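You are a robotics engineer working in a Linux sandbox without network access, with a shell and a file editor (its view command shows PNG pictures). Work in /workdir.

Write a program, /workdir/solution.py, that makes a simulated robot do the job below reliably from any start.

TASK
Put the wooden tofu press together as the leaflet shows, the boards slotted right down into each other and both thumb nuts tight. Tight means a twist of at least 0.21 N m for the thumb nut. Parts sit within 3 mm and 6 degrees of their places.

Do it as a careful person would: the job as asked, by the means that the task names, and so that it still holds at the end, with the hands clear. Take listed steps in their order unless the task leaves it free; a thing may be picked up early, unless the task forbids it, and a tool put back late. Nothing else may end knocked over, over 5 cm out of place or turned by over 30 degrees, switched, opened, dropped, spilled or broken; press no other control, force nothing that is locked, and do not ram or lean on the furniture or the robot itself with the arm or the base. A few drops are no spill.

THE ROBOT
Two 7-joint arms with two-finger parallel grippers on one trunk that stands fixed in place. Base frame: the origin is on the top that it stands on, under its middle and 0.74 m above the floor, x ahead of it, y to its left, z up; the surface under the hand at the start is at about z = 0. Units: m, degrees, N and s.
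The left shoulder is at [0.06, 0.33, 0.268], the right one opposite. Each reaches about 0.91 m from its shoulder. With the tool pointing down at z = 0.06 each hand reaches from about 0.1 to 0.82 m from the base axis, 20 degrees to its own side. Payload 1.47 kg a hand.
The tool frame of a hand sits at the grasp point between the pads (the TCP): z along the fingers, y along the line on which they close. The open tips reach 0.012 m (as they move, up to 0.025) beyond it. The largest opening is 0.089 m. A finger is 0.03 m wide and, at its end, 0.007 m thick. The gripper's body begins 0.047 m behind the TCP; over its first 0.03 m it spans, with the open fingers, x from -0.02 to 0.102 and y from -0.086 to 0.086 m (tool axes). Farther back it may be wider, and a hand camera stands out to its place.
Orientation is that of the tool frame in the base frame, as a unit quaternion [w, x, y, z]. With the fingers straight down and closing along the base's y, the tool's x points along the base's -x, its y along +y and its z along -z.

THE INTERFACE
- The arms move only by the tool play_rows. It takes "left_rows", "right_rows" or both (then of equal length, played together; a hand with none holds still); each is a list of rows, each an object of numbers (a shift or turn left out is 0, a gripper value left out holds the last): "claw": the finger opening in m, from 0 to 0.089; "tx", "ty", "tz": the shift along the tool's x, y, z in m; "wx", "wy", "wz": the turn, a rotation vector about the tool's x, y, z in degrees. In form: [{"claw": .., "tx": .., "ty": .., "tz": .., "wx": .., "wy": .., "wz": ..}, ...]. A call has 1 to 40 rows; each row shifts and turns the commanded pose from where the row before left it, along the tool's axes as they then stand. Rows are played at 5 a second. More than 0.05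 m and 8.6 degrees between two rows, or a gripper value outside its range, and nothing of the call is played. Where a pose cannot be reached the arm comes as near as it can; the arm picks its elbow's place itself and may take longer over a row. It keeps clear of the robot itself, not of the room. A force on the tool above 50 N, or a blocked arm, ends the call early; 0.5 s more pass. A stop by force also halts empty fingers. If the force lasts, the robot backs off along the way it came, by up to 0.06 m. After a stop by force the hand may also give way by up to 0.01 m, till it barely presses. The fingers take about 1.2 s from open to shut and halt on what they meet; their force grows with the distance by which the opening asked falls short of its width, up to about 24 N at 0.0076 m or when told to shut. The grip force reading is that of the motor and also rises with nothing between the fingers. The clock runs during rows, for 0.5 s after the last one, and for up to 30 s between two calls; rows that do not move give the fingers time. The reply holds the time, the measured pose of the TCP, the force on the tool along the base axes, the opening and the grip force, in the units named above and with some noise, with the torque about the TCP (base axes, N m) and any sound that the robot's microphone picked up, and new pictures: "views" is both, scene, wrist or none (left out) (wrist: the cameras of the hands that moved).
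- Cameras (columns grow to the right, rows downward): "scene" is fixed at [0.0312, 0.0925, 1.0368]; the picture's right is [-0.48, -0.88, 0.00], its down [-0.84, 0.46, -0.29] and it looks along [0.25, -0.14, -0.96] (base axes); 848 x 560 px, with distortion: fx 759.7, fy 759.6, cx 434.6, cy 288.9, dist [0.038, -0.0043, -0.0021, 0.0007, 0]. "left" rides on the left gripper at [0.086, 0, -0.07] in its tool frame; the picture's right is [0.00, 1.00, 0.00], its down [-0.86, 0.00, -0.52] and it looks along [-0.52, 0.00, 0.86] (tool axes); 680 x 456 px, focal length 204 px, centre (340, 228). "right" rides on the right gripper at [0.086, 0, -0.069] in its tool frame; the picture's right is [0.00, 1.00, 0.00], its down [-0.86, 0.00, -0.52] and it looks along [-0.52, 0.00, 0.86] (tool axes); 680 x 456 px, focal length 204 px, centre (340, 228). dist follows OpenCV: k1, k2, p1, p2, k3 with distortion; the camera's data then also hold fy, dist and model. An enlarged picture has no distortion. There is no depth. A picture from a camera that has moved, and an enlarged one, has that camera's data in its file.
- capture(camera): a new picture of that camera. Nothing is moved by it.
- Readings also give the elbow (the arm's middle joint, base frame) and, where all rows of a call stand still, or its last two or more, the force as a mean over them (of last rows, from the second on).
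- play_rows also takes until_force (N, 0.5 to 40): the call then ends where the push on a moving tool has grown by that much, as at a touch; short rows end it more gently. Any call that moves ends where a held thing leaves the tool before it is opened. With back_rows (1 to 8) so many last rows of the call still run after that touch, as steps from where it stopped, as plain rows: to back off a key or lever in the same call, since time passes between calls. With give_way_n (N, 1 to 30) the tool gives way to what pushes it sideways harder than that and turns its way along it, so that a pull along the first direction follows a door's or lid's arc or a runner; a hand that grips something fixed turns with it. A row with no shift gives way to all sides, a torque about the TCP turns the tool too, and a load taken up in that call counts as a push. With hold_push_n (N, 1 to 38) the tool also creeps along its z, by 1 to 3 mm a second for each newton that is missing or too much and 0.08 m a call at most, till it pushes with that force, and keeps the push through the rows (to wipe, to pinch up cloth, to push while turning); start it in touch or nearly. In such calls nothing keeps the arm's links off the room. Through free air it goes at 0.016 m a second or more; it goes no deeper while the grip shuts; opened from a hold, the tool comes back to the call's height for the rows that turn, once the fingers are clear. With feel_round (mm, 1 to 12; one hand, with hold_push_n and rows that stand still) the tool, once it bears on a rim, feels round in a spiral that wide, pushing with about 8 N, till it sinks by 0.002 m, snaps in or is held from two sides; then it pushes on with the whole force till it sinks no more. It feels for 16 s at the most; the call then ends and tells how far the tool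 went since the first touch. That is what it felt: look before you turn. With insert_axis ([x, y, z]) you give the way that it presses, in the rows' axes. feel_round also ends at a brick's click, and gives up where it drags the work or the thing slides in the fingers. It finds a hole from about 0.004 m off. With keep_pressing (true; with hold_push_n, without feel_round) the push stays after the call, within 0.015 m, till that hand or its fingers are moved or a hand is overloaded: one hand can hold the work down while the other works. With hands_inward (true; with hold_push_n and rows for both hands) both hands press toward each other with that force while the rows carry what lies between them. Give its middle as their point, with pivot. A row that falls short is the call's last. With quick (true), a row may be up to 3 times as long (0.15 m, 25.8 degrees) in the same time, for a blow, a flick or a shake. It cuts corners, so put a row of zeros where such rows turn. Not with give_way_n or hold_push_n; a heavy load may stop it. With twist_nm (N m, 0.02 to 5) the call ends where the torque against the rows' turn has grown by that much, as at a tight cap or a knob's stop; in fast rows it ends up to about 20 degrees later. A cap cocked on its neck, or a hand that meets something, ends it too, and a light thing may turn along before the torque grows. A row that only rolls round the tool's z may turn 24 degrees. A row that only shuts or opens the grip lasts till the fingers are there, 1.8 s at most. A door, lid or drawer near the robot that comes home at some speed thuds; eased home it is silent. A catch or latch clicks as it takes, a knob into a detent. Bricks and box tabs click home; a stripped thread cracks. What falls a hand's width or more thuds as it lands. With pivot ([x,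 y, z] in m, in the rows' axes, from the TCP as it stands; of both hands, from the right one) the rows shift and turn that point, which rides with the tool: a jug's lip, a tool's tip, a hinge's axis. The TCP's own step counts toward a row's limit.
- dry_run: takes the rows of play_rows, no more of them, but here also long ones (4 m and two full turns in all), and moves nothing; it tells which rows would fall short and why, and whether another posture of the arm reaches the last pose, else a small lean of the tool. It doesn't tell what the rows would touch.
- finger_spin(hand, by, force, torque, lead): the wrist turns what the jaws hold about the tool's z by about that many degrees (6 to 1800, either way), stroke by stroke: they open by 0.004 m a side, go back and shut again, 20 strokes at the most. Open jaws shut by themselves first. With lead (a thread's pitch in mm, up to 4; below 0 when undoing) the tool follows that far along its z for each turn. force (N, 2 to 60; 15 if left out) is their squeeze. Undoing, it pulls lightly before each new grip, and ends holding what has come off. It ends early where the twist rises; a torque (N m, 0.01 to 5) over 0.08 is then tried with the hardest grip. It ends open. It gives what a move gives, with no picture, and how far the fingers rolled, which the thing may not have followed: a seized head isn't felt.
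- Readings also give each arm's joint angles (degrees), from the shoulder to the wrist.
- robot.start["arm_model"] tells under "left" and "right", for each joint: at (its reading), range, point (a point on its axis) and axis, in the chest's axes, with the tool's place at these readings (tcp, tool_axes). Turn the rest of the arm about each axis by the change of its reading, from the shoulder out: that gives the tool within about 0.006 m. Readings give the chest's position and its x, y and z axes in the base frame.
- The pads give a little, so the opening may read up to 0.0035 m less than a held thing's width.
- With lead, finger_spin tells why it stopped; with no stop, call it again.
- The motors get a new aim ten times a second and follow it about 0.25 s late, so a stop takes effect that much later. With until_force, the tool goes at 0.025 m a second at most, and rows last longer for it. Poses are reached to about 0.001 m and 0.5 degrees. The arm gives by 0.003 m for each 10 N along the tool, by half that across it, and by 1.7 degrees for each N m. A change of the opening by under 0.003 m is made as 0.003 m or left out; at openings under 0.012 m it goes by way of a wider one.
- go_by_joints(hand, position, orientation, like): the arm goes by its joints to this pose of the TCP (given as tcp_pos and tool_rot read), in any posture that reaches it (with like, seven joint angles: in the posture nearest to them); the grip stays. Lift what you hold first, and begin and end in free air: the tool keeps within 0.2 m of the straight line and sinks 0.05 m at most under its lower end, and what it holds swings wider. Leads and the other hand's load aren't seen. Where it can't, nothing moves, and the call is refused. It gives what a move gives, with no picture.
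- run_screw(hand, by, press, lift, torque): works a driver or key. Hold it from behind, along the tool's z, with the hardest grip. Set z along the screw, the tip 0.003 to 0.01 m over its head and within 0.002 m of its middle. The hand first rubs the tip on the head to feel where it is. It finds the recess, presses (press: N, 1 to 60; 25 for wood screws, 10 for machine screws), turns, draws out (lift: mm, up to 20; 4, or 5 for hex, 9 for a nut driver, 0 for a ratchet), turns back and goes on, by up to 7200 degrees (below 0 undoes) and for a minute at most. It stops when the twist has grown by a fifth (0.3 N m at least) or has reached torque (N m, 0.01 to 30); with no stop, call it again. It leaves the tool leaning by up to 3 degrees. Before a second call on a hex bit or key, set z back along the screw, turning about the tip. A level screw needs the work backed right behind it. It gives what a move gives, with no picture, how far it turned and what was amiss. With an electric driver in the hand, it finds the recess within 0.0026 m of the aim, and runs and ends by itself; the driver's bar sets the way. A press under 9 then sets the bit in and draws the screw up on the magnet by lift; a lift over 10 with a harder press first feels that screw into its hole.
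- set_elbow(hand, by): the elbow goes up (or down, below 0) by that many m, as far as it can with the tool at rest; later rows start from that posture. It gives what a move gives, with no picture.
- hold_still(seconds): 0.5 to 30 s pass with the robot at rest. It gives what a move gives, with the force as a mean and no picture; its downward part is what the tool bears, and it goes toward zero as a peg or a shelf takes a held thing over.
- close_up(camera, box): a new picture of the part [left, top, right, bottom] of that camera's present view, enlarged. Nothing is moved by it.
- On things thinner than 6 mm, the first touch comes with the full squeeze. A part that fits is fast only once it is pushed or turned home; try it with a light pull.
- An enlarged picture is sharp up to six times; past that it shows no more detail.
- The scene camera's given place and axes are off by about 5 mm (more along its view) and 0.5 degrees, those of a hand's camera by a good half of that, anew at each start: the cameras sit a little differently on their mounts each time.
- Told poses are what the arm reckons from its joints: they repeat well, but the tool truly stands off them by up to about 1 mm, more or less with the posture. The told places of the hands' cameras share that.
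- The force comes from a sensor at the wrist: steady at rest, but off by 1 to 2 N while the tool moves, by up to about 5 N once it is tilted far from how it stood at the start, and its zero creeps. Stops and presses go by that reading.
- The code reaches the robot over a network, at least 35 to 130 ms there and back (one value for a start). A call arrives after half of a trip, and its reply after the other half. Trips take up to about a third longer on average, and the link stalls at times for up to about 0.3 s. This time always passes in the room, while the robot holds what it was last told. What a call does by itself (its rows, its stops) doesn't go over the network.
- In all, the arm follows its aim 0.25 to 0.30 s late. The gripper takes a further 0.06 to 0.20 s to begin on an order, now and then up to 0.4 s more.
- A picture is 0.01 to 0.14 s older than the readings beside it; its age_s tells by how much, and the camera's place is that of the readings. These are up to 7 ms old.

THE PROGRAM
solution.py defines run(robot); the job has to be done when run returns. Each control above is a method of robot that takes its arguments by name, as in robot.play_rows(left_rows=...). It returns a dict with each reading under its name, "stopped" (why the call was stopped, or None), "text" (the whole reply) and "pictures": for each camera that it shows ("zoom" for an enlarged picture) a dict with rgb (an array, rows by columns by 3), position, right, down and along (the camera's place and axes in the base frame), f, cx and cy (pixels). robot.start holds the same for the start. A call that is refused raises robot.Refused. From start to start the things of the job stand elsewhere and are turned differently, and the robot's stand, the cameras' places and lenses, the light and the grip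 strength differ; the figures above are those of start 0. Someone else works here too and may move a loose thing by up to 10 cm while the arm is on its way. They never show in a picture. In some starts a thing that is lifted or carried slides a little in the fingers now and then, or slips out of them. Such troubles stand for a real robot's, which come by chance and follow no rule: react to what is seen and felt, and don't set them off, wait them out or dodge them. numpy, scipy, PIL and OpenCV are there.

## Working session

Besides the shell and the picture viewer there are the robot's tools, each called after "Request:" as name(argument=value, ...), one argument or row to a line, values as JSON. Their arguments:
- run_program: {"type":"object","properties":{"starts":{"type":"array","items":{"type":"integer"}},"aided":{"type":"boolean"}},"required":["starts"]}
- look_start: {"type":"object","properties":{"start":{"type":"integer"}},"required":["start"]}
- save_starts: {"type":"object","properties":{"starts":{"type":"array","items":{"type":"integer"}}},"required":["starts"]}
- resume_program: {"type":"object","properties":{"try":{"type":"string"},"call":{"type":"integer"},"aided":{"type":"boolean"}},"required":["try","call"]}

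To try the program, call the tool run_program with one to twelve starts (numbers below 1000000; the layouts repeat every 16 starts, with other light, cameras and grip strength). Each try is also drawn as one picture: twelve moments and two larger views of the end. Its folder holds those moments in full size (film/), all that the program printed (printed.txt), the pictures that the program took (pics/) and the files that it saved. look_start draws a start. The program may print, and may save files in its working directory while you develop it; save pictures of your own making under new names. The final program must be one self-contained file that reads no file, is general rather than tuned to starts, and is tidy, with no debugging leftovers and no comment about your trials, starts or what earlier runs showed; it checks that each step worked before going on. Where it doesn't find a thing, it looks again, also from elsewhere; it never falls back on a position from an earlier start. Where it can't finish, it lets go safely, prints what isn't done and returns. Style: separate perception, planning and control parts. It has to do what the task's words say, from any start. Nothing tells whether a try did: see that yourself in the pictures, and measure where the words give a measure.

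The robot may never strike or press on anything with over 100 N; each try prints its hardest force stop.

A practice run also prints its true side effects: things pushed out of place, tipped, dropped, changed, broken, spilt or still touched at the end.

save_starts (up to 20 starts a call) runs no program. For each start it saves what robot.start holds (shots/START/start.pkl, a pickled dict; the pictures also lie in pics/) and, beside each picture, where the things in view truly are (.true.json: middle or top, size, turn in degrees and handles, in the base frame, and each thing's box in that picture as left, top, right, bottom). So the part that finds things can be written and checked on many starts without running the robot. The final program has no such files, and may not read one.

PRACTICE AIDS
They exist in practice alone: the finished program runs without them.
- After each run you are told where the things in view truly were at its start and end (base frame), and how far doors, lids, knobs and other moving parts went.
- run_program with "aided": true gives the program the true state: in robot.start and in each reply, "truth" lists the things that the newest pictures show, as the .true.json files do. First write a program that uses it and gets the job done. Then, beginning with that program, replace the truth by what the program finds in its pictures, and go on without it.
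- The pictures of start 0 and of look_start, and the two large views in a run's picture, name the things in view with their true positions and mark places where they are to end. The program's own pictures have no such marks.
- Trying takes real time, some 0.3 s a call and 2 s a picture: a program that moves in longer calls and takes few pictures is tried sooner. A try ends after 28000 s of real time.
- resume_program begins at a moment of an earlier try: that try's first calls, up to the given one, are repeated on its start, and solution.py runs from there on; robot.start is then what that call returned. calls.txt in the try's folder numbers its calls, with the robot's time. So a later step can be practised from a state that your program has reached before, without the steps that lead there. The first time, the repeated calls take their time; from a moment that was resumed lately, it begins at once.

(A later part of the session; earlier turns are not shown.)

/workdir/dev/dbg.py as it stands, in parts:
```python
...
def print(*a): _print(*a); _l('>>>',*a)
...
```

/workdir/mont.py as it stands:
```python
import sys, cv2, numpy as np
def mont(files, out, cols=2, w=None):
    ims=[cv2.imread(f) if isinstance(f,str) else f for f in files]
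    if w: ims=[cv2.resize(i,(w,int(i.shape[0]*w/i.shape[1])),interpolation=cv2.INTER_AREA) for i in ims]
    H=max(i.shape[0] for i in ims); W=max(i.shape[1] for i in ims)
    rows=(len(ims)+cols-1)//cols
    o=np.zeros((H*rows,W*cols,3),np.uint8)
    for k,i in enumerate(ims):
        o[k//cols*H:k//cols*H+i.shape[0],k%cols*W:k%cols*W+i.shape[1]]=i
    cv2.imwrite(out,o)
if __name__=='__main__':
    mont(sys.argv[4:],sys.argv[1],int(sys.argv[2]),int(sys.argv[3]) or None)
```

```bash
cd /workdir && cat src/54_handle.py; cat dev/dbg.py; cat dev/build.py
```

```text
GUARD = 6.0    # newtons at which a move that should be free stops


class Taker:
    """Picks a part up."""

    def __init__(self, crew, transfer):
        self.crew, self.world, self.transfer = crew, crew.world, transfer
        self.hand = next(hand for hand in crew.hands if hand.arm is transfer.arm)
        self.thing, self.kind = transfer.thing, transfer.thing.kind

    def way_in(self, doubt):
        """Look at the part, and give the way to it as it lies now."""
        fit = sight_loose(self.hand, self.world, self.thing, self.thing.pose, doubt)
        if fit.support < 0.5 or fit.weakest < 0.35:
            raise Setback(f"the {self.kind.name} is not where it was")
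        self.thing.pose = fit.pose
        way = pick_way(fit.pose, self.transfer.held)
        room = Room(self.world.solids(self.thing))
        if np.isinf(Planner.crowding(way, self.kind, self.transfer.held, room, 0.0)):
            raise Setback(f"there is no room to grip the {self.kind.name}")
        return way

    def grip(self):
        """Shut the fingers, which centre the part and square it between them."""
        hand, planned = self.hand, self.transfer.held
        hand.set_opening(self.kind.width - 1.5 * MM if self.kind.soft else 0.0)
        hand.play([{}])
        seen = inverse(hand.tool) @ self.thing.pose
        held = pose(seen[:3, 3] * (1, 0, 1), turn_of(seen @ inverse(planned)) * Y_AXIS) @ pose(turn=planned[:3, :3])
        hand.load = Load(self.kind, held, held)
        hand.check_load()
        self.world.loose.remove(self.thing)

    def take(self):
        hand, transfer = self.hand, self.transfer
        self.crew.park(self.crew.other(hand))
        hand.set_opening(self.kind.width + FINGER_SLACK)
        self.crew.travel(hand, transfer.pick.posture)
        self.thing.pose = transfer.pick.part
        hand.go(pick_way(self.thing.pose, transfer.held).aloft[1], until_force=GUARD)
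        way = self.way_in(5 * MM)
        hand.go(*way.aloft[1:], step=0.005, until_force=GUARD)
        hand.go(way.tight[0], step=0.004, until_force=GUARD)
        way = self.way_in(2 * MM)
        if distance(hand.tool, way.tight[0]) > 1.2 * MM:
            hand.ease_to(way.tight[0], until_force=GUARD)
        self.grip()
        top, hover, lifted = pick_way(hand.part, hand.load.pose).aloft
        hand.go(lifted, step=0.005)
        hand.go(hover, top)
        watch_load(hand, self.world, [hand.look_at(apply(hand.part, self.kind.corners))])


def watch_load(hand, world, views):
    """See how the hand holds its part now; it is taken to have slid only if that fits clearly better."""
    load = hand.load
    steady, slid = sight_held(hand, world, views, load.taken, 0.5 * MM), sight_held(hand, world, views, load.pose, 6 * MM)
    if slid.support > steady.support + 0.1:
        steady, load.taken = slid, inverse(hand.tool) @ slid.pose
    if steady.support < 0.35 and load.kind.soft:
        hand.load = None
        raise Setback(f"the {load.kind.name} is not between the fingers")
    load.pose = inverse(hand.tool) @ steady.pose


def set_down(crew, hand, reach):
    """Stand the hand's part on the table."""
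    kind = hand.load.kind
    crew.travel(hand, reach.posture)
    watch_load(hand, crew.world, [hand.look_at(apply(hand.part, kind.corners))])
    way = place_way(reach.part, hand.load.pose, Step(kind, None))
    hand.go(*way.aloft, until_force=GUARD)
    hand.move(raised(way.tight[0], -3 * MM), step=0.002, until_force=3)
    hand.check_load()
    thing, held = Thing(kind, flat(*hand.part[:2, 3], yaw_of(hand.part))), hand.load.pose
    hand.set_opening(kind.width + FINGER_SLACK)
    hand.load = None
    crew.world.loose.append(thing)
    hand.go(*pick_way(hand.tool @ held, held).aloft[::-1], step=0.01)


class Fitter:
    """Builds the hand's part into the press."""

    ABOVE = 4 * MM         # how far above a gate a part is lined up
    IN_LINE = 0.5 * MM
    HOME = 2.5 * MM
    FIRM = 8.0             # N; a part that bears this push can feel for its way in
    ASIDES = np.array([(0, 0), (0, 0), (1, 0), (-1, 0), (0, 1), (0, -1)]) * 0.7 * MM

    def __init__(self, crew, hand, step, reach):
        self.crew, self.world, self.hand, self.step, self.kind = crew, crew.world, hand, step, step.kind
        self.posture = reach.posture
        self.seat = inverse(self.world.base.pose) @ reach.part

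    @property
    def target(self):
        return self.world.base.pose @ self.seat

    @property
    def height(self):
        """How far the held part is above its seat."""
        return self.hand.part[2, 3] - self.target[2, 3]

    def watch_base(self, views, doubt, blockers=()):
        fit = sight_base(self.hand, self.world, views, blockers, doubt)
        if fit.support < 0.45 or fit.weakest < 0.15:
            raise Setback("the base is not where it was")
        self.world.base.pose = flat(*fit.pose[:2, 3], yaw_of(fit.pose), fit.pose[2, 3])

    def look(self, points):
        """A view of the whole base and a closer one of the points."""
        return [self.hand.look_at(apply(self.world.base.pose, BASE.corners)), self.hand.look_at(points)]

    def measure(self):
        """See how the held part stands to the base."""
        hand, corners = self.hand, self.kind.corners
        mouth = apply(raised(self.target, min(self.step.gates[0], self.height)), corners * (1, 1, 0))
        views = self.look(np.r_[apply(hand.part, corners), mouth])
        watch_load(hand, self.world, views)
        self.watch_base(views, 2 * MM)
        if self.kind.round:
            self.seat = flat(*self.seat[:2, 3], yaw_of(inverse(self.world.base.pose) @ hand.part), self.seat[2, 3])

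    def line_up(self, height, aside):
        """Bring the part to that height above its seat, as nearly as the arm's play allows."""
        hand, goal = self.hand, self.target @ pose((*aside, height))
        for _ in range(6):
            miss = apply(hand.part, self.kind.corners) - apply(goal, self.kind.corners)
            if np.hypot(*miss[:, :2].T).max() < self.IN_LINE and np.abs(miss[:, 2]).max() < 1.5 * MM:
                break
            hand.ease_to(goal @ inverse(hand.load.pose), until_force=GUARD)
            hand.check_load()

    def lower(self, height):
        """Go straight down to that height above the seat, or till the part meets something, and look."""
        hand = self.hand
        hand.move(raised(hand.tool, height - self.height), step=1.5 * MM, until_force=self.step.push)
        hand.check_load()
        self.measure()

    def approach(self):
        hand = self.hand
        self.crew.travel(hand, self.posture)
        views = [hand.look_at(apply(self.world.base.pose, BASE.corners), 15 * MM)]
        self.watch_base(views, 6 * MM)
        way = place_way(self.target, hand.load.pose, self.step)
        if np.isinf(Planner.crowding(way, self.kind, hand.load.pose, Room(self.world.solids()), -0.5 * MM)):
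            raise Setback(f"there is no room to set the {self.kind.name} in")
        hand.go(*way.aloft, until_force=GUARD)
        self.measure()

    def insert(self, aside):
        """Lead the part through its gates; tells whether it has entered the last or, a nut, sits on its thread."""
        gates = self.step.gates
        self.line_up(gates[0] + self.ABOVE, aside)
        self.measure()
        for gate, then in zip(gates, [gate + self.ABOVE for gate in gates[1:]] + [-3 * MM]):
            enough = gate - MM if self.step.screwed else max(then, 0) + self.HOME
            self.line_up(gate + self.ABOVE, aside)
            self.lower(then)
            if self.height > enough and self.step.push >= self.FIRM:
                self.hand.feel_round(self.step.push)
                self.lower(then)
            if self.height > enough:
                break
        # A board that is wedged in another's slot would take that along if it were drawn out again.
        return self.height < (gates[-1] - 0.5 * MM if self.kind is SHORT_BOARD else enough) and gate == gates[-1]

    def let_go(self):
        hand = self.hand
        hand.set_opening(self.kind.width + FINGER_SLACK)
        hand.load = None
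        hand.go(raised(hand.tool, self.step.gates[0] + PLACE_HOVER), step=0.005, until_force=GUARD)

    def press_home(self):
        """Press on the part's top with the finger tips, on either side of its middle in turn."""
        hand, top = self.hand, self.kind.corners[:, 2].max()
        hand.set_opening(0.0)
        points = apply(hand.tool, hand_points(0.0, 3 * MM))
        tips = shifted(hand.tool, -points[points[:, 2] < points[:, 2].min() + MM].mean(0))
        for x in np.array([-1, 1, -1, 1]) * 23 * MM:
            home = shifted(tips, apply(self.target, (x, 0, top)))
            above = raised(home, self.step.gates[-1] + 10 * MM)
            hand.go(above, step=0.01, until_force=GUARD)
            hand.move(raised(home, -4 * MM), step=0.002, until_force=12)
            sunk = hand.tool[2, 3] < home[2, 3] + self.HOME
            hand.go(above, step=0.01)
            if sunk and x > 0:
                break

    def sits_right(self):
        """Look at how the part sits."""
        views = self.look(apply(self.target, self.kind.corners))
        self.watch_base(views, 2 * MM, [(self.kind.shape, self.target)])
        fit = sight_seated(self.hand, self.world, views, self.kind, self.target)
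        miss = apply(fit.pose, self.kind.corners) - apply(self.target, self.kind.corners)
        return fit.support > 0.5 and miss[:, 2].max() < 3 * MM

    def build_in(self):
        self.approach()
        for aside in self.ASIDES:
            if self.insert(aside):
                break
            self.hand.go(raised(self.hand.tool, self.step.gates[0] + self.ABOVE - self.height), step=0.003)
        else:
            raise Setback(f"the {self.kind.name} does not go in")
        home = self.height < self.HOME
        if self.step.screwed:
            Screwer(self.hand, self.target).screw_home()
        self.let_go()
        if not self.kind.round and not (home and self.sits_right()):
            self.press_home()
            home = False
        if (self.kind.round or not home) and not self.sits_right():
            raise Setback(f"the {self.kind.name} does not sit right")
        self.world.built.append(Thing(self.kind, self.seat))
        self.hand.rise()


class Screwer:
    """Runs the hand's nut, which rests on its thread, down to its seat and tightens it."""

    PUSH = 5.0         # N; keeps the base from turning along, and takes little from the grip
    TIGHT = 0.21       # N m
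    AMPLE = 0.32
    OPEN = 40 * MM

    def __init__(self, hand, seat):
        self.hand = hand
        self.start = flat(*seat[:2, 3], yaw_of(hand.tool) - np.pi, (seat @ inverse(hand.load.pose))[2, 3]) @ DOWN

    def turn_back(self):
        hand = self.hand
        hand.roll(offset(hand.tool, self.start)[5], [{"claw": self.OPEN}])
        if distance(hand.tool, self.start) > MM:
            hand.ease_to(self.start)

    def brisk_stroke(self):
        """Tells whether the nut turned freely."""
        free = self.hand.roll(STROKE, [{"claw": 0.0}], twist_nm=0.12)
        self.turn_back()
        return free

    def slow_stroke(self):
        """Turn till the torque is ample or the pads ride up over the nut's lobes; gives the torque that it bore."""
        hand, step, window = self.hand, 2.5 * DEG, 4
        at_rest, twists = hand.mean_twist(5), []
        hand.set_opening(0.0)
        narrowest = hand.opening
        hand.play([{}] * 4, hold_push_n=self.PUSH)
        while len(twists) * step < STROKE:
            hand.play([{"wz": step / DEG}, {}], hold_push_n=self.PUSH)
            twists.append(hand.twist - at_rest)
            narrowest = min(narrowest, hand.opening)
            borne = np.convolve(twists, np.ones(window) / window)
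            slipping = narrowest < NUT.width + 0.3 * MM and hand.opening > narrowest + 0.7 * MM
            if slipping or borne.max() > self.AMPLE or (borne > 0.15).sum() * step > 50 * DEG:
                break
        self.turn_back()
        return borne.max()

    def screw_home(self):
        hand = self.hand
        hand.play_all([{"wz": STROKE / DEG / 12, "tz": 0.1 * MM}] * 12, twist_nm=0.15)
        hand.load = None
        self.turn_back()
        resisted = 0
        for _ in range(45):
            if resisted or not self.brisk_stroke():
                borne = self.slow_stroke()
                resisted += borne > 0.15
                if borne > self.TIGHT + 0.03 or (resisted > 2 and borne > self.TIGHT):
                    return
                if resisted > 4:
                    break
        raise Setback("the thumb nut does not get tight")
# ---- development logging (not part of the final program)
import pickle,time,os,re
np.set_printoptions(precision=2,suppress=True,linewidth=220)
_LOG=open('log.txt','w',buffering=1); _S=dict(n=0,calls=0,t=0.0); _print=print
def _l(*a): _print('%4d %6.1f'%(_S['calls'],_S['t']),*a,file=_LOG)
def print(*a): _print(*a); _l('>>>',*a)
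def mmdeg(v): return np.r_[v[:3]/MM,v[3:]/DEG]
def _draw(view,shape,place,bl):
    im=np.clip(view.rgb[...,::-1],0,255).astype(np.uint8).copy()
    pts,pix,nrm=seen_edges(view,shape,place,bl)
    if len(pts):
        way,c=nearest_edges(view,pix,nrm,1.5)
        for p,w,k in zip(pix,way,c):
            cv2.circle(im,tuple(np.round(p*16).astype(int)),16,(0,255,0) if abs(w)<1.3 and k>EDGE_CONTRAST else (0,0,255),-1,cv2.LINE_AA,4)
    return im
_fe=fit_edges
def fit_edges(views,shape,guess,sigma,pivot=None,blockers=(),search=True):
    f=_fe(views,shape,guess,sigma,pivot,blockers,search); _S['last']=(views,shape,guess,blockers); return f
def _wrap_sight(name):
    fn=globals()[name]
    def w(hand,world,*a):
        f=fn(hand,world,*a); views,shape,guess,bl=_S['last']; _S['n']+=1
        tag=name[6:]; d=offset(guess,f.pose)
        if tag=='held': d=offset(pose(guess[:3,3],hand.tool[:3,:3]),f.pose@pose(turn=guess[:3,:3].T@hand.tool[:3,:3])); tag+='%.1f'%(a[-1]/MM)
        _l('  see#%d'%_S['n'],tag,'s%.2f w%.2f n%d'%(f.support,f.weakest,f.count),mmdeg(d))
        os.makedirs('d',exist_ok=True)
        cv2.imwrite('d/%03d_%s.jpg'%(_S['n'],tag),np.hstack([cv2.resize(_draw(v,shape,f.pose,bl),(680,456)) for v in views]),[1,80])
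        return f
    globals()[name]=w
for _n in [n for n in list(globals()) if n.startswith('sight_')]: _wrap_sight(_n)
def _wrap(cls,name,before=None,after=None):
    fn=getattr(cls,name)
    def w(self,*a,**k):
        if before: before(self,*a,**k)
        r=fn(self,*a,**k)
        if after: after(self,r,*a,**k)
        return r
    setattr(cls,name,w)
def _after_read(h,r,reply):
    _S['t']=reply.get('time_s',_S['t'])
    if h.stopped: _l('  stop',h.name,re.sub(r'stopped in | \(\w+ hand\)|the force on the tool changed by as much as was asked|; the commanded.*','',h.stopped)[:90],'F',h.force,'op %.1f'%(h.opening/MM),'z %.1f'%(h.tool[2,3]/MM))
    if reply.get('heard'): _l('  HEARD',reply['heard'])
    _S['grip']=reply.get(h.name+'_gripper_force')
_wrap(Hand,'read',after=_after_read)
_wrap(Hand,'calibrate',after=lambda h,f:_l('cal',h.name,'%.2f'%f.support,mmdeg(offset(h.told_mount,h.mount))))
_wrap(Fitter,'press_home',after=lambda f,r:_l('  PRESSED'))
_wrap(Hand,'swing',after=lambda h,r,p:not len(p) or h.arm.apart(h.posture,p[-1])<.035 or _l('  swing failed',h.name,np.degrees(h.posture).round(),np.degrees(p).round()))
def _after_play(h,r,rows,**k):
    if 'hold_push_n' in k and 'wz' in rows[0]: _S.setdefault('tw',[]).append((h.twist,h.opening,h.force[2]))
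_wrap(Hand,'play',after=_after_play)
_wrap(Hand,'mean_twist',after=lambda h,r,c:_S.__setitem__('rest',r))
_wrap(Screwer,'brisk_stroke',after=lambda s,r:_S.__setitem__('spins',_S.get('spins',0)+1))
def _after_slow(s,r):
    t=np.array(_S.pop('tw')); _l('  SLOW after',_S.get('spins'),'borne %.3f'%r,'rest %.3f'%_S['rest'],'tw',' '.join('%d'%round(100*(x-_S['rest'])) for x in t[:,0]),'| op',' '.join('%d'%round(x*1e4-300) for x in t[:,1]),'| Fz %.1f'%t[:,2].mean())
_wrap(Screwer,'slow_stroke',after=_after_slow)
_wrap(Taker,'take',before=lambda t:(_S.__setitem__('spins',0),_l('== TAKE',t.kind.name,t.hand.name,'cost %.1f'%t.transfer.cost,t.thing.pose[:3,3]/MM,'grasp',mmdeg(offset(DOWN,inverse(t.transfer.held)))[[0,4]])))
_wrap(Taker,'grip',after=lambda t,r:_l('  gripped %.1f'%(t.hand.opening/MM),_S['grip'],mmdeg(offset(inverse(t.transfer.held),inverse(t.hand.load.pose)))))
_wrap(Fitter,'approach',before=lambda f:_l('-- FIT',f.kind.name))
_wrap(Fitter,'line_up',after=lambda f,r,h,a:_l('  lined %.0f'%(h/MM),mmdeg(offset(raised(f.target,h),f.hand.part))))
_wrap(Fitter,'lower',after=lambda f,r,h:_l('  lowered %.0f:'%(h/MM),mmdeg(offset(f.target,f.hand.part)),'F',f.hand.force,'op %.1f'%(f.hand.opening/MM)))
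def _after_survey(s,r,world,wanted):
    _S['n']+=1; os.makedirs('d',exist_ok=True)
    _l('SURVEY#%d'%_S['n'],r,[(t.kind.name[:7],*(t.pose[:2,3]/MM).round().tolist(),round(yaw_of(t.pose)/DEG)) for t in ([world.base] if world.base else [])+world.loose+world.standing])
    ims=[np.clip(v.rgb[...,::-1],0,255).astype(np.uint8) for v in s.sharp]
    cv2.imwrite('d/%03d_survey.jpg'%_S['n'],np.vstack([np.hstack([np.vstack(ims[i:i+2]),np.vstack(ims[i+2:i+4])]) for i in (0,4)]))
_wrap(Survey,'update',after=_after_survey)
class _Robot:
    def __init__(s,r): s.r=r; s.start=r.start; s.Refused=r.Refused
    def __getattr__(s,n):
        f=getattr(s.r,n)
        def w(**k):
            _S['calls']+=1
            try: return f(**k)
            except s.r.Refused as e: _l('  REFUSED',n,str(e)[:200]); raise
        return w
_run=run
def run(robot):
    t=time.time(); _run(_Robot(robot)); _l('real %.0f s'%(time.time()-t))
import glob,sys
# usage: build.py [dev files appended...]
src='\n\n\n'.join(open(f).read().strip('\n') for f in sorted(glob.glob('/workdir/src/*.py')))+'\n'
for f in sys.argv[1:]: src+='\n\n'+open(f).read()
open('/workdir/solution.py','w').write(src); compile(src,'solution.py','exec'); print(len(src.splitlines()),'lines')
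```

```bash
cd /workdir && python3 dev/build.py && df -h . | tail -1; du -sh runs | tail -1; ls runs | tail -20; ls runs/031_start59 runs/031_start59/pics | head -60; ls runs/031_start59/pics | wc -l; grep -n "TAKE short" -A40 runs/031_start59/log.txt | head -90
```

```text
2036 lines
/dev/vda        252G  3.9G   78G   5% /
2.4G	runs
029_start48
030_start49
030_start50
030_start51
030_start52
031_start53
031_start54
031_start55
031_start56
031_start57
031_start58
031_start59
031_start60
031_start61
031_start62
031_start63
031_start64
032_start58
033_start58
034_start58
runs/031_start59:
calls.txt
d
film
film.png
log.txt
pics
printed.txt
solution.py

runs/031_start59/pics:
000_left.json
000_left.png
000_right.json
000_right.png
000_scene.json
000_scene.png
001_zoom.json
001_zoom.png
003_zoom.json
003_zoom.png
013_left.json
013_left.png
014_zoom.json
014_zoom.png
015_zoom.json
015_zoom.png
016_zoom.json
016_zoom.png
017_zoom.json
017_zoom.png
018_right.json
018_right.png
019_zoom.json
019_zoom.png
020_zoom.json
020_zoom.png
021_zoom.json
021_zoom.png
022_zoom.json
022_zoom.png
031_zoom.json
031_zoom.png
035_zoom.json
035_zoom.png
041_zoom.json
041_zoom.png
044_zoom.json
044_zoom.png
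047_zoom.json
047_zoom.png
048_zoom.json
048_zoom.png
050_zoom.json
050_zoom.png
051_zoom.json
051_zoom.png
055_zoom.json
055_zoom.png
056_zoom.json
316
86: 127  193.6 == TAKE short board right cost 3.8 [ 223.85 -448.08    9.97] grasp [-55.5   0. ]
87- 133  205.1   see#59 loose s0.84 w0.41 n83 [ 0.65 -2.89 -0.07  0.    0.    0.06]
88- 136  210.2   see#60 loose s0.83 w0.70 n82 [ 0.02  0.42  0.16  0.    0.   -0.01]
89- 138  212.4   gripped 8.0 28.6 [ 0.21  0.    0.13  0.   -0.13  0.  ]
90- 141  216.5   see#61 held0.5 s0.80 w0.20 n76 [-0.18  0.19 -0.12  0.07  0.04  0.07]
91- 141  216.5   see#62 held6.0 s0.80 w0.21 n76 [-3.56  0.19 -1.15  0.03 -0.32  0.03]
92- 141  216.5 -- FIT short board
93- 147  226.0   see#63 base s0.78 w0.63 n375 [-1.31 -0.21 -0.72  0.09  0.01 -0.22]
94- 150  230.5   see#64 held0.5 s0.94 w0.52 n176 [-0.45  0.14 -0.1   0.19  0.02  0.04]
95- 150  230.5   see#65 held6.0 s0.84 w0.27 n163 [-6.53  0.03  0.6   0.14 -1.5   0.07]
96- 150  230.5   see#66 base s0.76 w0.59 n553 [ 0.31 -0.01  0.08  0.1   0.07  0.03]
97- 151  233.0   lined 54 [-0.17 -0.26  0.81 -0.08  0.03  0.06]
98- 153  233.0   see#67 held0.5 s0.93 w0.15 n177 [-0.39  0.14 -0.02  0.22 -0.02  0.06]
99- 153  233.0   see#68 held6.0 s0.99 w0.99 n188 [ 4.52 -0.03  1.04  0.19 -0.29  0.02]
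100- 153  233.0   see#69 base s0.76 w0.60 n522 [ 0.25 -0.15  0.26  0.09  0.09  0.  ]
101- 155  236.6   lined 54 [ 0.02 -0.32 -0.02 -0.1  -0.    0.04]
102- 158  240.7   see#70 held0.5 s0.90 w0.29 n168 [-0.57  0.22  0.01  0.16 -0.02  0.1 ]
103- 158  240.7   see#71 held6.0 s0.98 w0.98 n186 [ 4.87 -0.04  0.48  0.14  0.09  0.03]
104- 158  240.7   see#72 base s0.75 w0.63 n451 [-0.13 -0.28  0.28  0.08  0.11  0.02]
105- 158  240.7   lowered 29: [-0.21  0.1  28.58 -0.08  0.01 -0.06] F [ 0.4 -0.1 -0.4] op 8.0
106- 158  240.7   lined 29 [-0.21  0.1  -0.42 -0.08  0.01 -0.06]
107- 159  242.8   stop right row 5:  F [0.3 0.1 0.8] op 8.0 z 94.2
108- 161  242.8   see#73 held0.5 s0.92 w0.14 n175 [-0.55  0.23 -0.01  0.18 -0.02  0.09]
109- 161  242.8   see#74 held6.0 s0.84 w0.00 n154 [-3.74 -0.   -0.09  0.04 -0.91  0.04]
110- 161  242.8   see#75 base s0.67 w0.53 n395 [ 0.55 -0.    0.5   0.04  0.04 -0.05]
111- 161  242.8   lowered -3: [-0.13 -0.25 24.07 -0.1   0.08  0.01] F [0.3 0.1 0.8] op 8.0
112- 166  256.1   stop right row 10:  F [ 0.6 -0.2  0.8] op 0.0 z 122.2
113- 169  262.6   stop right row 10:  F [0.7 0.  0.9] op 0.0 z 122.4
114- 172  269.0   stop right row 11:  F [0.3 0.1 1.1] op 0.0 z 122.1
115- 175  275.2   stop right row 10:  F [ 0.6 -0.1  1. ] op 0.0 z 122.1
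116- 176  276.4   PRESSED
117- 178  276.4   see#76 base s0.83 w0.74 n673 [-0.68 -0.15 -0.98  0.07  0.08  0.22]
118- 178  276.4   see#77 seated s0.50 w0.01 n111 [-0.   -0.14  0.03 -0.27  0.03 -0.1 ]
119- 178  276.4 >>> Setback: the short board does not sit right.
120- 192  284.2 SURVEY#78 True [('base', 267.0, -102.0, 91), ('short b', 211.0, -408.0, 17), ('plunger', 435.0, 204.0, 65), ('press b', 392.0, 15.0, 79), ('buffer', 84.0, -33.0, 0), ('buffer', 174.0, 55.0, 0), ('thumb n', 24.0, -156.0, -11), ('thumb n', 177.0, -261.0, 5), ('leaflet', 615.0, -3.0, -89), ('long ra', 355.0, -276.0, -2), ('short r', 218.0, -428.0, 17)]
121: 192  284.2 == TAKE short board right cost 5.6 [ 211.4 -408.3    9.9] grasp [55.5  0. ]
122- 198  310.0   see#79 loose s0.98 w0.78 n131 [3.24 2.15 0.35 0.   0.   0.1 ]
123- 201  315.0   see#80 loose s0.93 w0.85 n107 [ 0.04  0.54 -0.39  0.    0.   -0.16]
124- 203  317.2   gripped 8.0 27.9 [-0.15  0.   -0.56  0.    0.44  0.  ]
125- 206  321.1   see#81 held0.5 s0.86 w0.00 n38 [ 0.01 -0.08 -0.01 -0.01 -0.    0.06]
126- 206  321.1   see#82 held6.0 s0.91 w0.65 n41 [-1.06 -0.09 -0.24 -0.01  0.57  0.05]
127- 206  321.1 -- FIT short board
128- 208  323.1   see#83 base s0.90 w0.89 n452 [-2.39  3.28  0.93 -0.01 -0.09  0.07]
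129- 211  327.6   see#84 held0.5 s0.83 w0.06 n55 [ 0.01 -0.11  0.04 -0.    0.02  0.1 ]
130- 211  327.6   see#85 held6.0 s0.93 w0.51 n65 [-0.77 -0.03  0.33  0.01  0.81  0.07]
131- 211  327.6   see#86 base s0.75 w0.69 n350 [-0.09  0.53  0.08 -0.04 -0.05  0.02]
132- 212  329.0   stop right row 2:  F [0.4 0.  0.5] op 8.0 z 144.9
133- 213  330.0   stop right row 2:  F [0.5 0.3 1.2] op 8.0 z 144.8
134- 214  331.1   stop right row 2:  F [0.6 0.  0.8] op 8.0 z 144.8
135- 215  332.1   stop right row 2:  F [0.6 0.1 1.2] op 8.0 z 144.8
136- 216  333.2   stop right row 2:  F [0.6 0.  2. ] op 8.0 z 144.7
137- 217  334.3   stop right row 2:  F [0.7 0.1 1.9] op 8.0 z 144.8
138- 217  334.3   lined 54 [-1.12 -0.86 20.43  0.   -0.07 -0.52]
139- 219  334.3   see#87 held0.5 s0.81 w0.00 n50 [ 0.02 -0.04 -0.04  0.   -0.01  0.05]
140- 219  334.3   see#88 held6.0 s0.88 w0.36 n60 [ 0.03  0.02 -0.75  0.01  0.28  0.02]
141- 219  334.3   see#89 base s0.75 w0.69 n349 [-0.02 -0.01  0.1  -0.04 -0.05  0.02]
142- 220  335.7   stop right row 2:  F [0.9 0.  2.2] op 8.0 z 144.7
143- 221  336.8   stop right row 2:  F [0.9 0.2 1.6] op 8.0 z 144.7
144- 222  337.9   stop right row 2:  F [0.8 0.2 1.4] op 8.0 z 144.7
145- 223  338.9   stop right row 2:  F [0.6 0.1 1.9] op 8.0 z 144.2
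146- 224  340.0   stop right row 2:  F [0.5 0.  1.3] op 8.0 z 144.5
147- 225  341.1   stop right row 2:  F [0.5 0.  1. ] op 8.0 z 144.5
148- 225  341.1   lined 54 [-0.89 -0.05 20.11  0.12 -0.1   0.19]
149- 226  342.3   stop right row 3:  F [0.6 0.1 0.7] op 8.0 z 144.5
150- 228  342.3   see#90 held0.5 s0.79 w0.00 n54 [-0.1  -0.07 -0.1  -0.   -0.03  0.05]
151- 228  342.3   see#91 held6.0 s0.86 w0.30 n57 [ 0.62 -0.06 -1.31 -0.    0.06  0.05]
152- 228  342.3   see#92 base s0.76 w0.69 n347 [-0.11  0.14 -0.27 -0.04 -0.05 -0.03]
153- 228  342.3   lowered 29: [-0.92  0.13 74.33  0.14 -0.    0.13] F [0.6 0.1 0.7] op 8.0
154- 230  345.9   stop right row 2:  F [ 0.7 -0.2 -0.2] op 8.0 z 132.4
155- 231  347.5   stop right row 5:  F [0.4 0.  1. ] op 8.0 z 130.7
156- 232  348.9   stop right row 4:  F [0.7 0.2 1.4] op 8.0 z 130.9
157- 233  350.3   stop right row 4:  F [ 1.1 -0.2  1.8] op 8.0 z 130.6
158- 234  351.8   stop right row 5:  F [ 0.6 -0.2  1.9] op 8.0 z 130.6
159- 235  353.2   stop right row 4:  F [ 0.8 -0.3  2.4] op 8.0 z 130.3
160- 235  353.2   lined 54 [-0.41  0.5   6.02  0.13  0.11  0.23]
161- 237  353.2   see#93 held0.5 s0.44 w0.43 n40 [-0.07 -0.34 -0.01 -0.02 -0.01  0.15]
```

```bash
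cd /workdir && ls; ls dev; ls shots | head -30; python3 -c "
import json
d=json.load(open('shots/3/pics/000_scene.true.json'))
print(type(d))
for t in (d if isinstance(d,list) else d.get('things',d)): print(t)
" | cut -c1-330; cat dev/S.py dev/W.py dev/L.py dev/plan_test.py
```

```text
dev
mont.py
pics
runs
shots
solution.py
src
start0
L.py
S.py
W.py
build.py
c1.py
cal.pkl
collect6.py
dbg.py
e1.py
ed.py
k0.py
lib0.py
n.txt
plan_test.py
rect.py
slides.py
t.py
t2.py
t3.py
x1.py
x2.py
x3.py
0
1
10
11
12
13
14
15
2
3
4
5
6
7
8
9
<class 'dict'>
{'name': 'tofu press base', 'centre': [0.273, 0.028, 0.067], 'size': [0.22, 0.116, 0.134], 'yaw': -80.0, 'tilt': 0, 'foot_top_z': [0.0, 0.134], 'box': [315, 239, 452, 389]}
{'name': 'drain plate', 'centre': [0.069, 0.206, 0.006], 'size': [0.097, 0.057, 0.012], 'yaw': -75.0, 'tilt': 0, 'foot_top_z': [0.0, 0.012], 'box': [366, 446, 425, 506]}
{'name': 'long side board', 'centre': [0.36, -0.144, 0.04], 'size': [0.144, 0.008, 0.06], 'yaw': -169.0, 'tilt': 0, 'foot_top_z': [0.01, 0.07], 'box': [387, 181, 459, 239]}
{'name': 'short end board', 'centre': [0.317, -0.276, 0.035], 'size': [0.104, 0.008, 0.05], 'yaw': -176.0, 'tilt': 0, 'foot_top_z': [0.01, 0.06], 'box': [469, 157, 519, 206]}
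{'name': 'long side board', 'centre': [0.368, -0.185, 0.04], 'size': [0.144, 0.008, 0.06], 'yaw': -169.0, 'tilt': 0, 'foot_top_z': [0.01, 0.07], 'box': [401, 163, 473, 222]}
{'name': 'short end board', 'centre': [0.319, -0.318, 0.035], 'size': [0.104, 0.008, 0.05], 'yaw': -176.0, 'tilt': 0, 'foot_top_z': [0.01, 0.06], 'box': [483, 143, 533, 191]}
{'name': 'wooden plunger', 'centre': [0.348, 0.27, 0.029], 'size': [0.097, 0.057, 0.058], 'yaw': 160.0, 'tilt': 0, 'foot_top_z': [0.0, 0.058], 'box': [214, 351, 269, 420]}
{'name': 'press bar', 'centre': [0.408, 0.068, 0.007], 'size': [0.208, 0.028, 0.014], 'yaw': -86.0, 'tilt': 0, 'foot_top_z': [0.0, 0.014], 'box': [263, 233, 363, 329]}
{'name': 'rubber buffer', 'centre': [0.148, 0.046, 0.008], 'size': [0.022, 0.022, 0.016], 'yaw': 154.0, 'tilt': 0, 'foot_top_z': [0.0, 0.016], 'box': [424, 367, 438, 382]}
{'name': 'rubber buffer', 'centre': [0.074, 0.015, 0.008], 'size': [0.022, 0.022, 0.016], 'yaw': 145.0, 'tilt': 0, 'foot_top_z': [0.0, 0.016], 'box': [470, 386, 485, 401]}
{'name': 'thumb nut', 'centre': [0.12, -0.142, 0.009], 'size': [0.032, 0.032, 0.018], 'yaw': 148.0, 'tilt': 0, 'foot_top_z': [0.0, 0.018], 'box': [513, 299, 534, 318]}
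{'name': 'thumb nut', 'centre': [0.169, -0.233, 0.009], 'size': [0.032, 0.032, 0.018], 'yaw': 76.0, 'tilt': 0, 'foot_top_z': [0.0, 0.018], 'box': [527, 247, 547, 265]}
{'name': 'leaflet', 'centre': [0.593, 0.036, 0.133], 'size': [0.42, 0.193, 0.265], 'yaw': -87.0, 'tilt': 0, 'foot_top_z': [0.0, 0.265], 'box': [133, 3, 381, 316]}
{'name': 'iron pot prong', 'centre': [0.345, 0.425, 0.044], 'size': [0.062, 0.006, 0.068], 'yaw': -180.0, 'tilt': 0, 'foot_top_z': [0.01, 0.078], 'box': [160, 463, 169, 473]}
{'name': 'long board rack', 'centre': [0.364, -0.165, 0.01], 'size': [0.08, 0.166, 0.02], 'yaw': -79.0, 'tilt': 0, 'foot_top_z': [0.0, 0.02], 'box': [380, 179, 480, 253]}
{'name': 'iron pot prong', 'centre': [0.345, 0.465, 0.044], 'size': [0.062, 0.006, 0.068], 'yaw': -180.0, 'tilt': 0, 'foot_top_z': [0.01, 0.078], 'box': [137, 487, 145, 493]}
exec(open('/workdir/dev/L.py').read()); exec(open('/workdir/dev/W.py').read())
def survey_data(i):
    return pickle.load(open(glob.glob(f'/workdir/runs/02[12]_start{32+i}/survey.pkl')[0],'rb'))
def tiles(d,h): return [View(p,f) for p,f in d[h]['pics'][1:]]
def full_truth(i):
    T=truth(i); d=survey_data(i)
    for t in d['truth']:
        if not any(t['name']==u['name'] and np.linalg.norm(np.subtract(t['centre'],u['centre']))<.004 for u in T): T.append(t)
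    extra={5:('rubber buffer',[.087,.208,.008],27),9:('thumb nut',[.116,-.436,.009],103),14:('thumb nut',[.095,-.249,.009],70)}
    if i in extra:
        n,c,y=extra[i]
        if not any(np.linalg.norm(np.subtract(c,u['centre']))<.004 for u in T): T.append(dict(name=n,centre=c,yaw=y,foot_top_z=[0,0]))
    return T
def scan(i):
    d=survey_data(i); s=d['start']; chest=pose(s['chest position'])
    arms={h:Arm(s['arm_model'][h],chest) for h in('left','right')}
    balls=np.vstack([arms[h].balls(d[h]['posture'][None])[0][0][BALL_LINKS<=4] for h in arms])
    wide=[];til=[]
    for h in arms:
        vs=[View(p,f).cover([(gripper_shape(round(d[h]['opening'],3)),d[h]['tool']),(MAST,np.eye(4))],balls) for p,f in d[h]['pics']]
        wide.append(vs[0]); til+=vs[1:]
    return wide,til
# dev: a World from the truth
def world_from(things):
    w=World(None,Shape()); seen=set()
    kinds={'drain plate':PLATE,'long side board':LONG_BOARD,'short end board':SHORT_BOARD,'wooden plunger':PLUNGER,'press bar':BAR,'rubber buffer':BUFFER,'thumb nut':NUT}
    for t in things:
        key=(t['name'],tuple(t['centre']))
        if key in seen: continue
        seen.add(key); T=flat(t['centre'][0],t['centre'][1],t['yaw']*DEG,t['foot_top_z'][0])
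        if t['name']=='tofu press base': w.base=Thing(BASE,T)
        elif t['name'] in kinds: w.loose.append(Thing(kinds[t['name']],T))
        elif t['name']=='leaflet': w.standing.append(Thing(LEAFLET,T))
        elif 'board rack' not in t['name']:
            s=np.array(t['size']); w.clutter.block(-s/2*(1,1,0),s*(.5,.5,1),T)
    for k,r in RACKS.items():
        b=[t.pose for t in w.loose if t.kind is k]
        if b: w.standing.append(Thing(r,pose(np.mean([p[:3,3] for p in b],0)*(1,1,0),b[0][:3,:3])))
    ys=[t.pose[1,3] for t in w.loose+w.standing]; w.walls=walls_shape(max(.55,max(ys)+.2),min(-.48,min(ys)-.2))
    return w
import glob,sys,pickle,json,os,time
sys.path.insert(0,'/workdir')
from mont import mont
for _f in sorted(glob.glob('/workdir/src/*.py')): exec(compile(open(_f).read(),_f,'exec'))
np.set_printoptions(precision=3,suppress=True,linewidth=200)
def draw(view,items,blockers=(),scale=1):
    im=cv2.resize(np.clip(view.rgb[...,::-1],0,255).astype(np.uint8),None,fx=scale,fy=scale,interpolation=cv2.INTER_CUBIC)
    for shape,place,*b in items:
        pts,pix,nrm=seen_edges(view,shape,place,b[0] if b else blockers)
        if not len(pts): continue
        way,c=nearest_edges(view,pix,nrm,1.5)
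        for p,w,k in zip(pix,way,c):
            col=(0,255,0) if abs(w)<1.3 and k>EDGE_CONTRAST else (0,0,255)
            cv2.circle(im,tuple(np.round(((p+.5)*scale-.5)*16).astype(int)),int(16*1.0),col,-1,cv2.LINE_AA,4)
    return im
def mmdeg(v): return np.r_[v[:3]/MM,v[3:]/DEG]
def truth(i):
    d={}
    for c in ['scene','left','right']:
        for t in json.load(open(f'/workdir/shots/{i%16}/pics/000_{c}.true.json'))['things']: d[(t['name'],tuple(t['centre']))]=t
    return list(d.values())
def tpose(t): return flat(t['centre'][0],t['centre'][1],t['yaw']*DEG,t['foot_top_z'][0])
def shape_fit(make,p0,obs,sig,iters=6,width=(4,3,2,1.5,1.5,1.5)):
    """dev: fit shape parameters together with a free pose per (view,pose)."""
    p=np.array(p0,float); poses=[o[1].copy() for o in obs]; n=len(p)
    for w in width:
        sh=make(p); H=np.eye(n)/(3*MM)**2; g=-(p-p0)/(3*MM)**2; keep=[]
        shs=[make(p+1e-6*e) for e in np.eye(n)]
        for k,o in enumerate(obs):
            v=o[0]; T=poses[k]; bl=o[2] if len(o)>2 else ()
            pts,pix,nrm=seen_edges(v,sh,T,bl)
            if len(pts)<10: keep.append(None); continue
            eye=apply(inverse(T),v.eye); allp=apply(T,sh.edges_from(eye)[0])
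            from scipy.spatial import cKDTree
            idx=cKDTree(allp).query(pts)[1]
            Js=[]
            for s2 in shs:
                q=s2.edges_from(eye)[0]
                q=apply(T,q); q=q[idx] if len(q)==len(allp) else q[cKDTree(q).query(pts)[1]]
                Js.append(np.clip(((v.project(q)-pix)*nrm).sum(1)/1e-6,-3e4,3e4))
            Js=np.array(Js).T; Jp=edge_slopes(v,pts,nrm,T)
            way,c=nearest_edges(v,pix,nrm,w); W=np.clip(c/EDGE_CONTRAST-.5,0,2)/2/(1+(way/(.6*w))**2)**2
            d0=offset(o[1],T); Pm=np.diag(1/np.array(sig)**2)
            A=Jp.T@(W[:,None]*Jp)+Pm; B=Jp.T@(W[:,None]*Js); b=Jp.T@(W*way)-Pm@d0; Ai=np.linalg.inv(A)
            H+=Js.T@(W[:,None]*Js)-B.T@Ai@B; g+=Js.T@(W*way)-B.T@Ai@b; keep.append((Ai,B,b))
        dp=np.linalg.solve(H,g); p+=dp
        for k,kk in enumerate(keep):
            if kk: d=kk[0]@(kk[2]-kk[1]@dp); poses[k]=poses[k]@pose(d[:3],d[3:])
    return p,np.sqrt(np.diag(np.linalg.inv(H))),poses

def oldview(p,C=np.eye(4)): return View(p,told_frame(p)@C)
exec(open('dev/S.py').read())
for i in map(int,sys.argv[1:]):
    s=pickle.load(open(f'shots/{i}/start.pkl','rb')); w=world_from(full_truth(i)); chest=pose(s['chest position']); T0=time.time()
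    if i!=11:
        wide,til=scan(i); w2=World(w.walls,Shape()); Survey(wide,til).update(w2,[st.kind for st in STEPS])
        err=[min([distance(t.pose,u.pose) for u in [w2.base]+w2.loose+w2.standing if u.kind is t.kind]+[9]) for t in [w.base]+w.loose+w.standing]
        print(i,'survey worst %.0f mm, clutter %d, %.0fs'%(max(err)*1e3,len(w2.clutter.corners),time.time()-T0),end=' '); w=w2
    arms=[Arm(s['arm_model'][h],chest) for h in('left','right')]; P=Planner(arms,w); out=[]
    for st in STEPS:
        c=[t for t in w.loose if t.kind is st.kind]; tg=w.base.pose@st.seat; t0=time.time(); o=''
        tr=cheapest(P.transfer(t,st,tg) for t in c)
        if not tr:
            tr=next(filter(None,(cheapest(P.transfer(t,Step(st.kind,None),spot) for t in c) for spot in P.stopovers(st,tg))),None); o='RELAY '
        if tr:
            w.loose.remove(tr.thing)
            pts=np.r_[hand_points(st.kind.width,.018),apply(tr.held,st.kind.shape.skin(.012))]
            r1=P.route(tr.arm,PARKED,tr.pick.posture,PARKED,hand_points(st.kind.width+.014,.018))
            r2=[0] if o else P.route(tr.arm,tr.pick.posture,P.placing(tr.arm,tr.held,st,tg).posture,PARKED,pts)
            if o or not r1 or not r2 or tr.cost>2.5 or time.time()-t0>10: out.append(o+'%s%s %s c%.1f r%s%s %.0fs'%(st.kind.name[:5],'-' if inverse(tr.held)[0,3]<-.05 else '','L' if tr.arm.side>0 else 'R',tr.cost,len(r1) if r1 else 'X',len(r2) if r2 else 'X',time.time()-t0))
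        else: out.append('%s NONE %s %.0fs'%(st.kind.name[:5],c[0].pose[:2,3],time.time()-t0)); w.loose.remove(c[0])
        w.built.append(Thing(st.kind,st.seat))
    print(' | '.join(out),'total %.0fs'%(time.time()-T0),flush=True)
```

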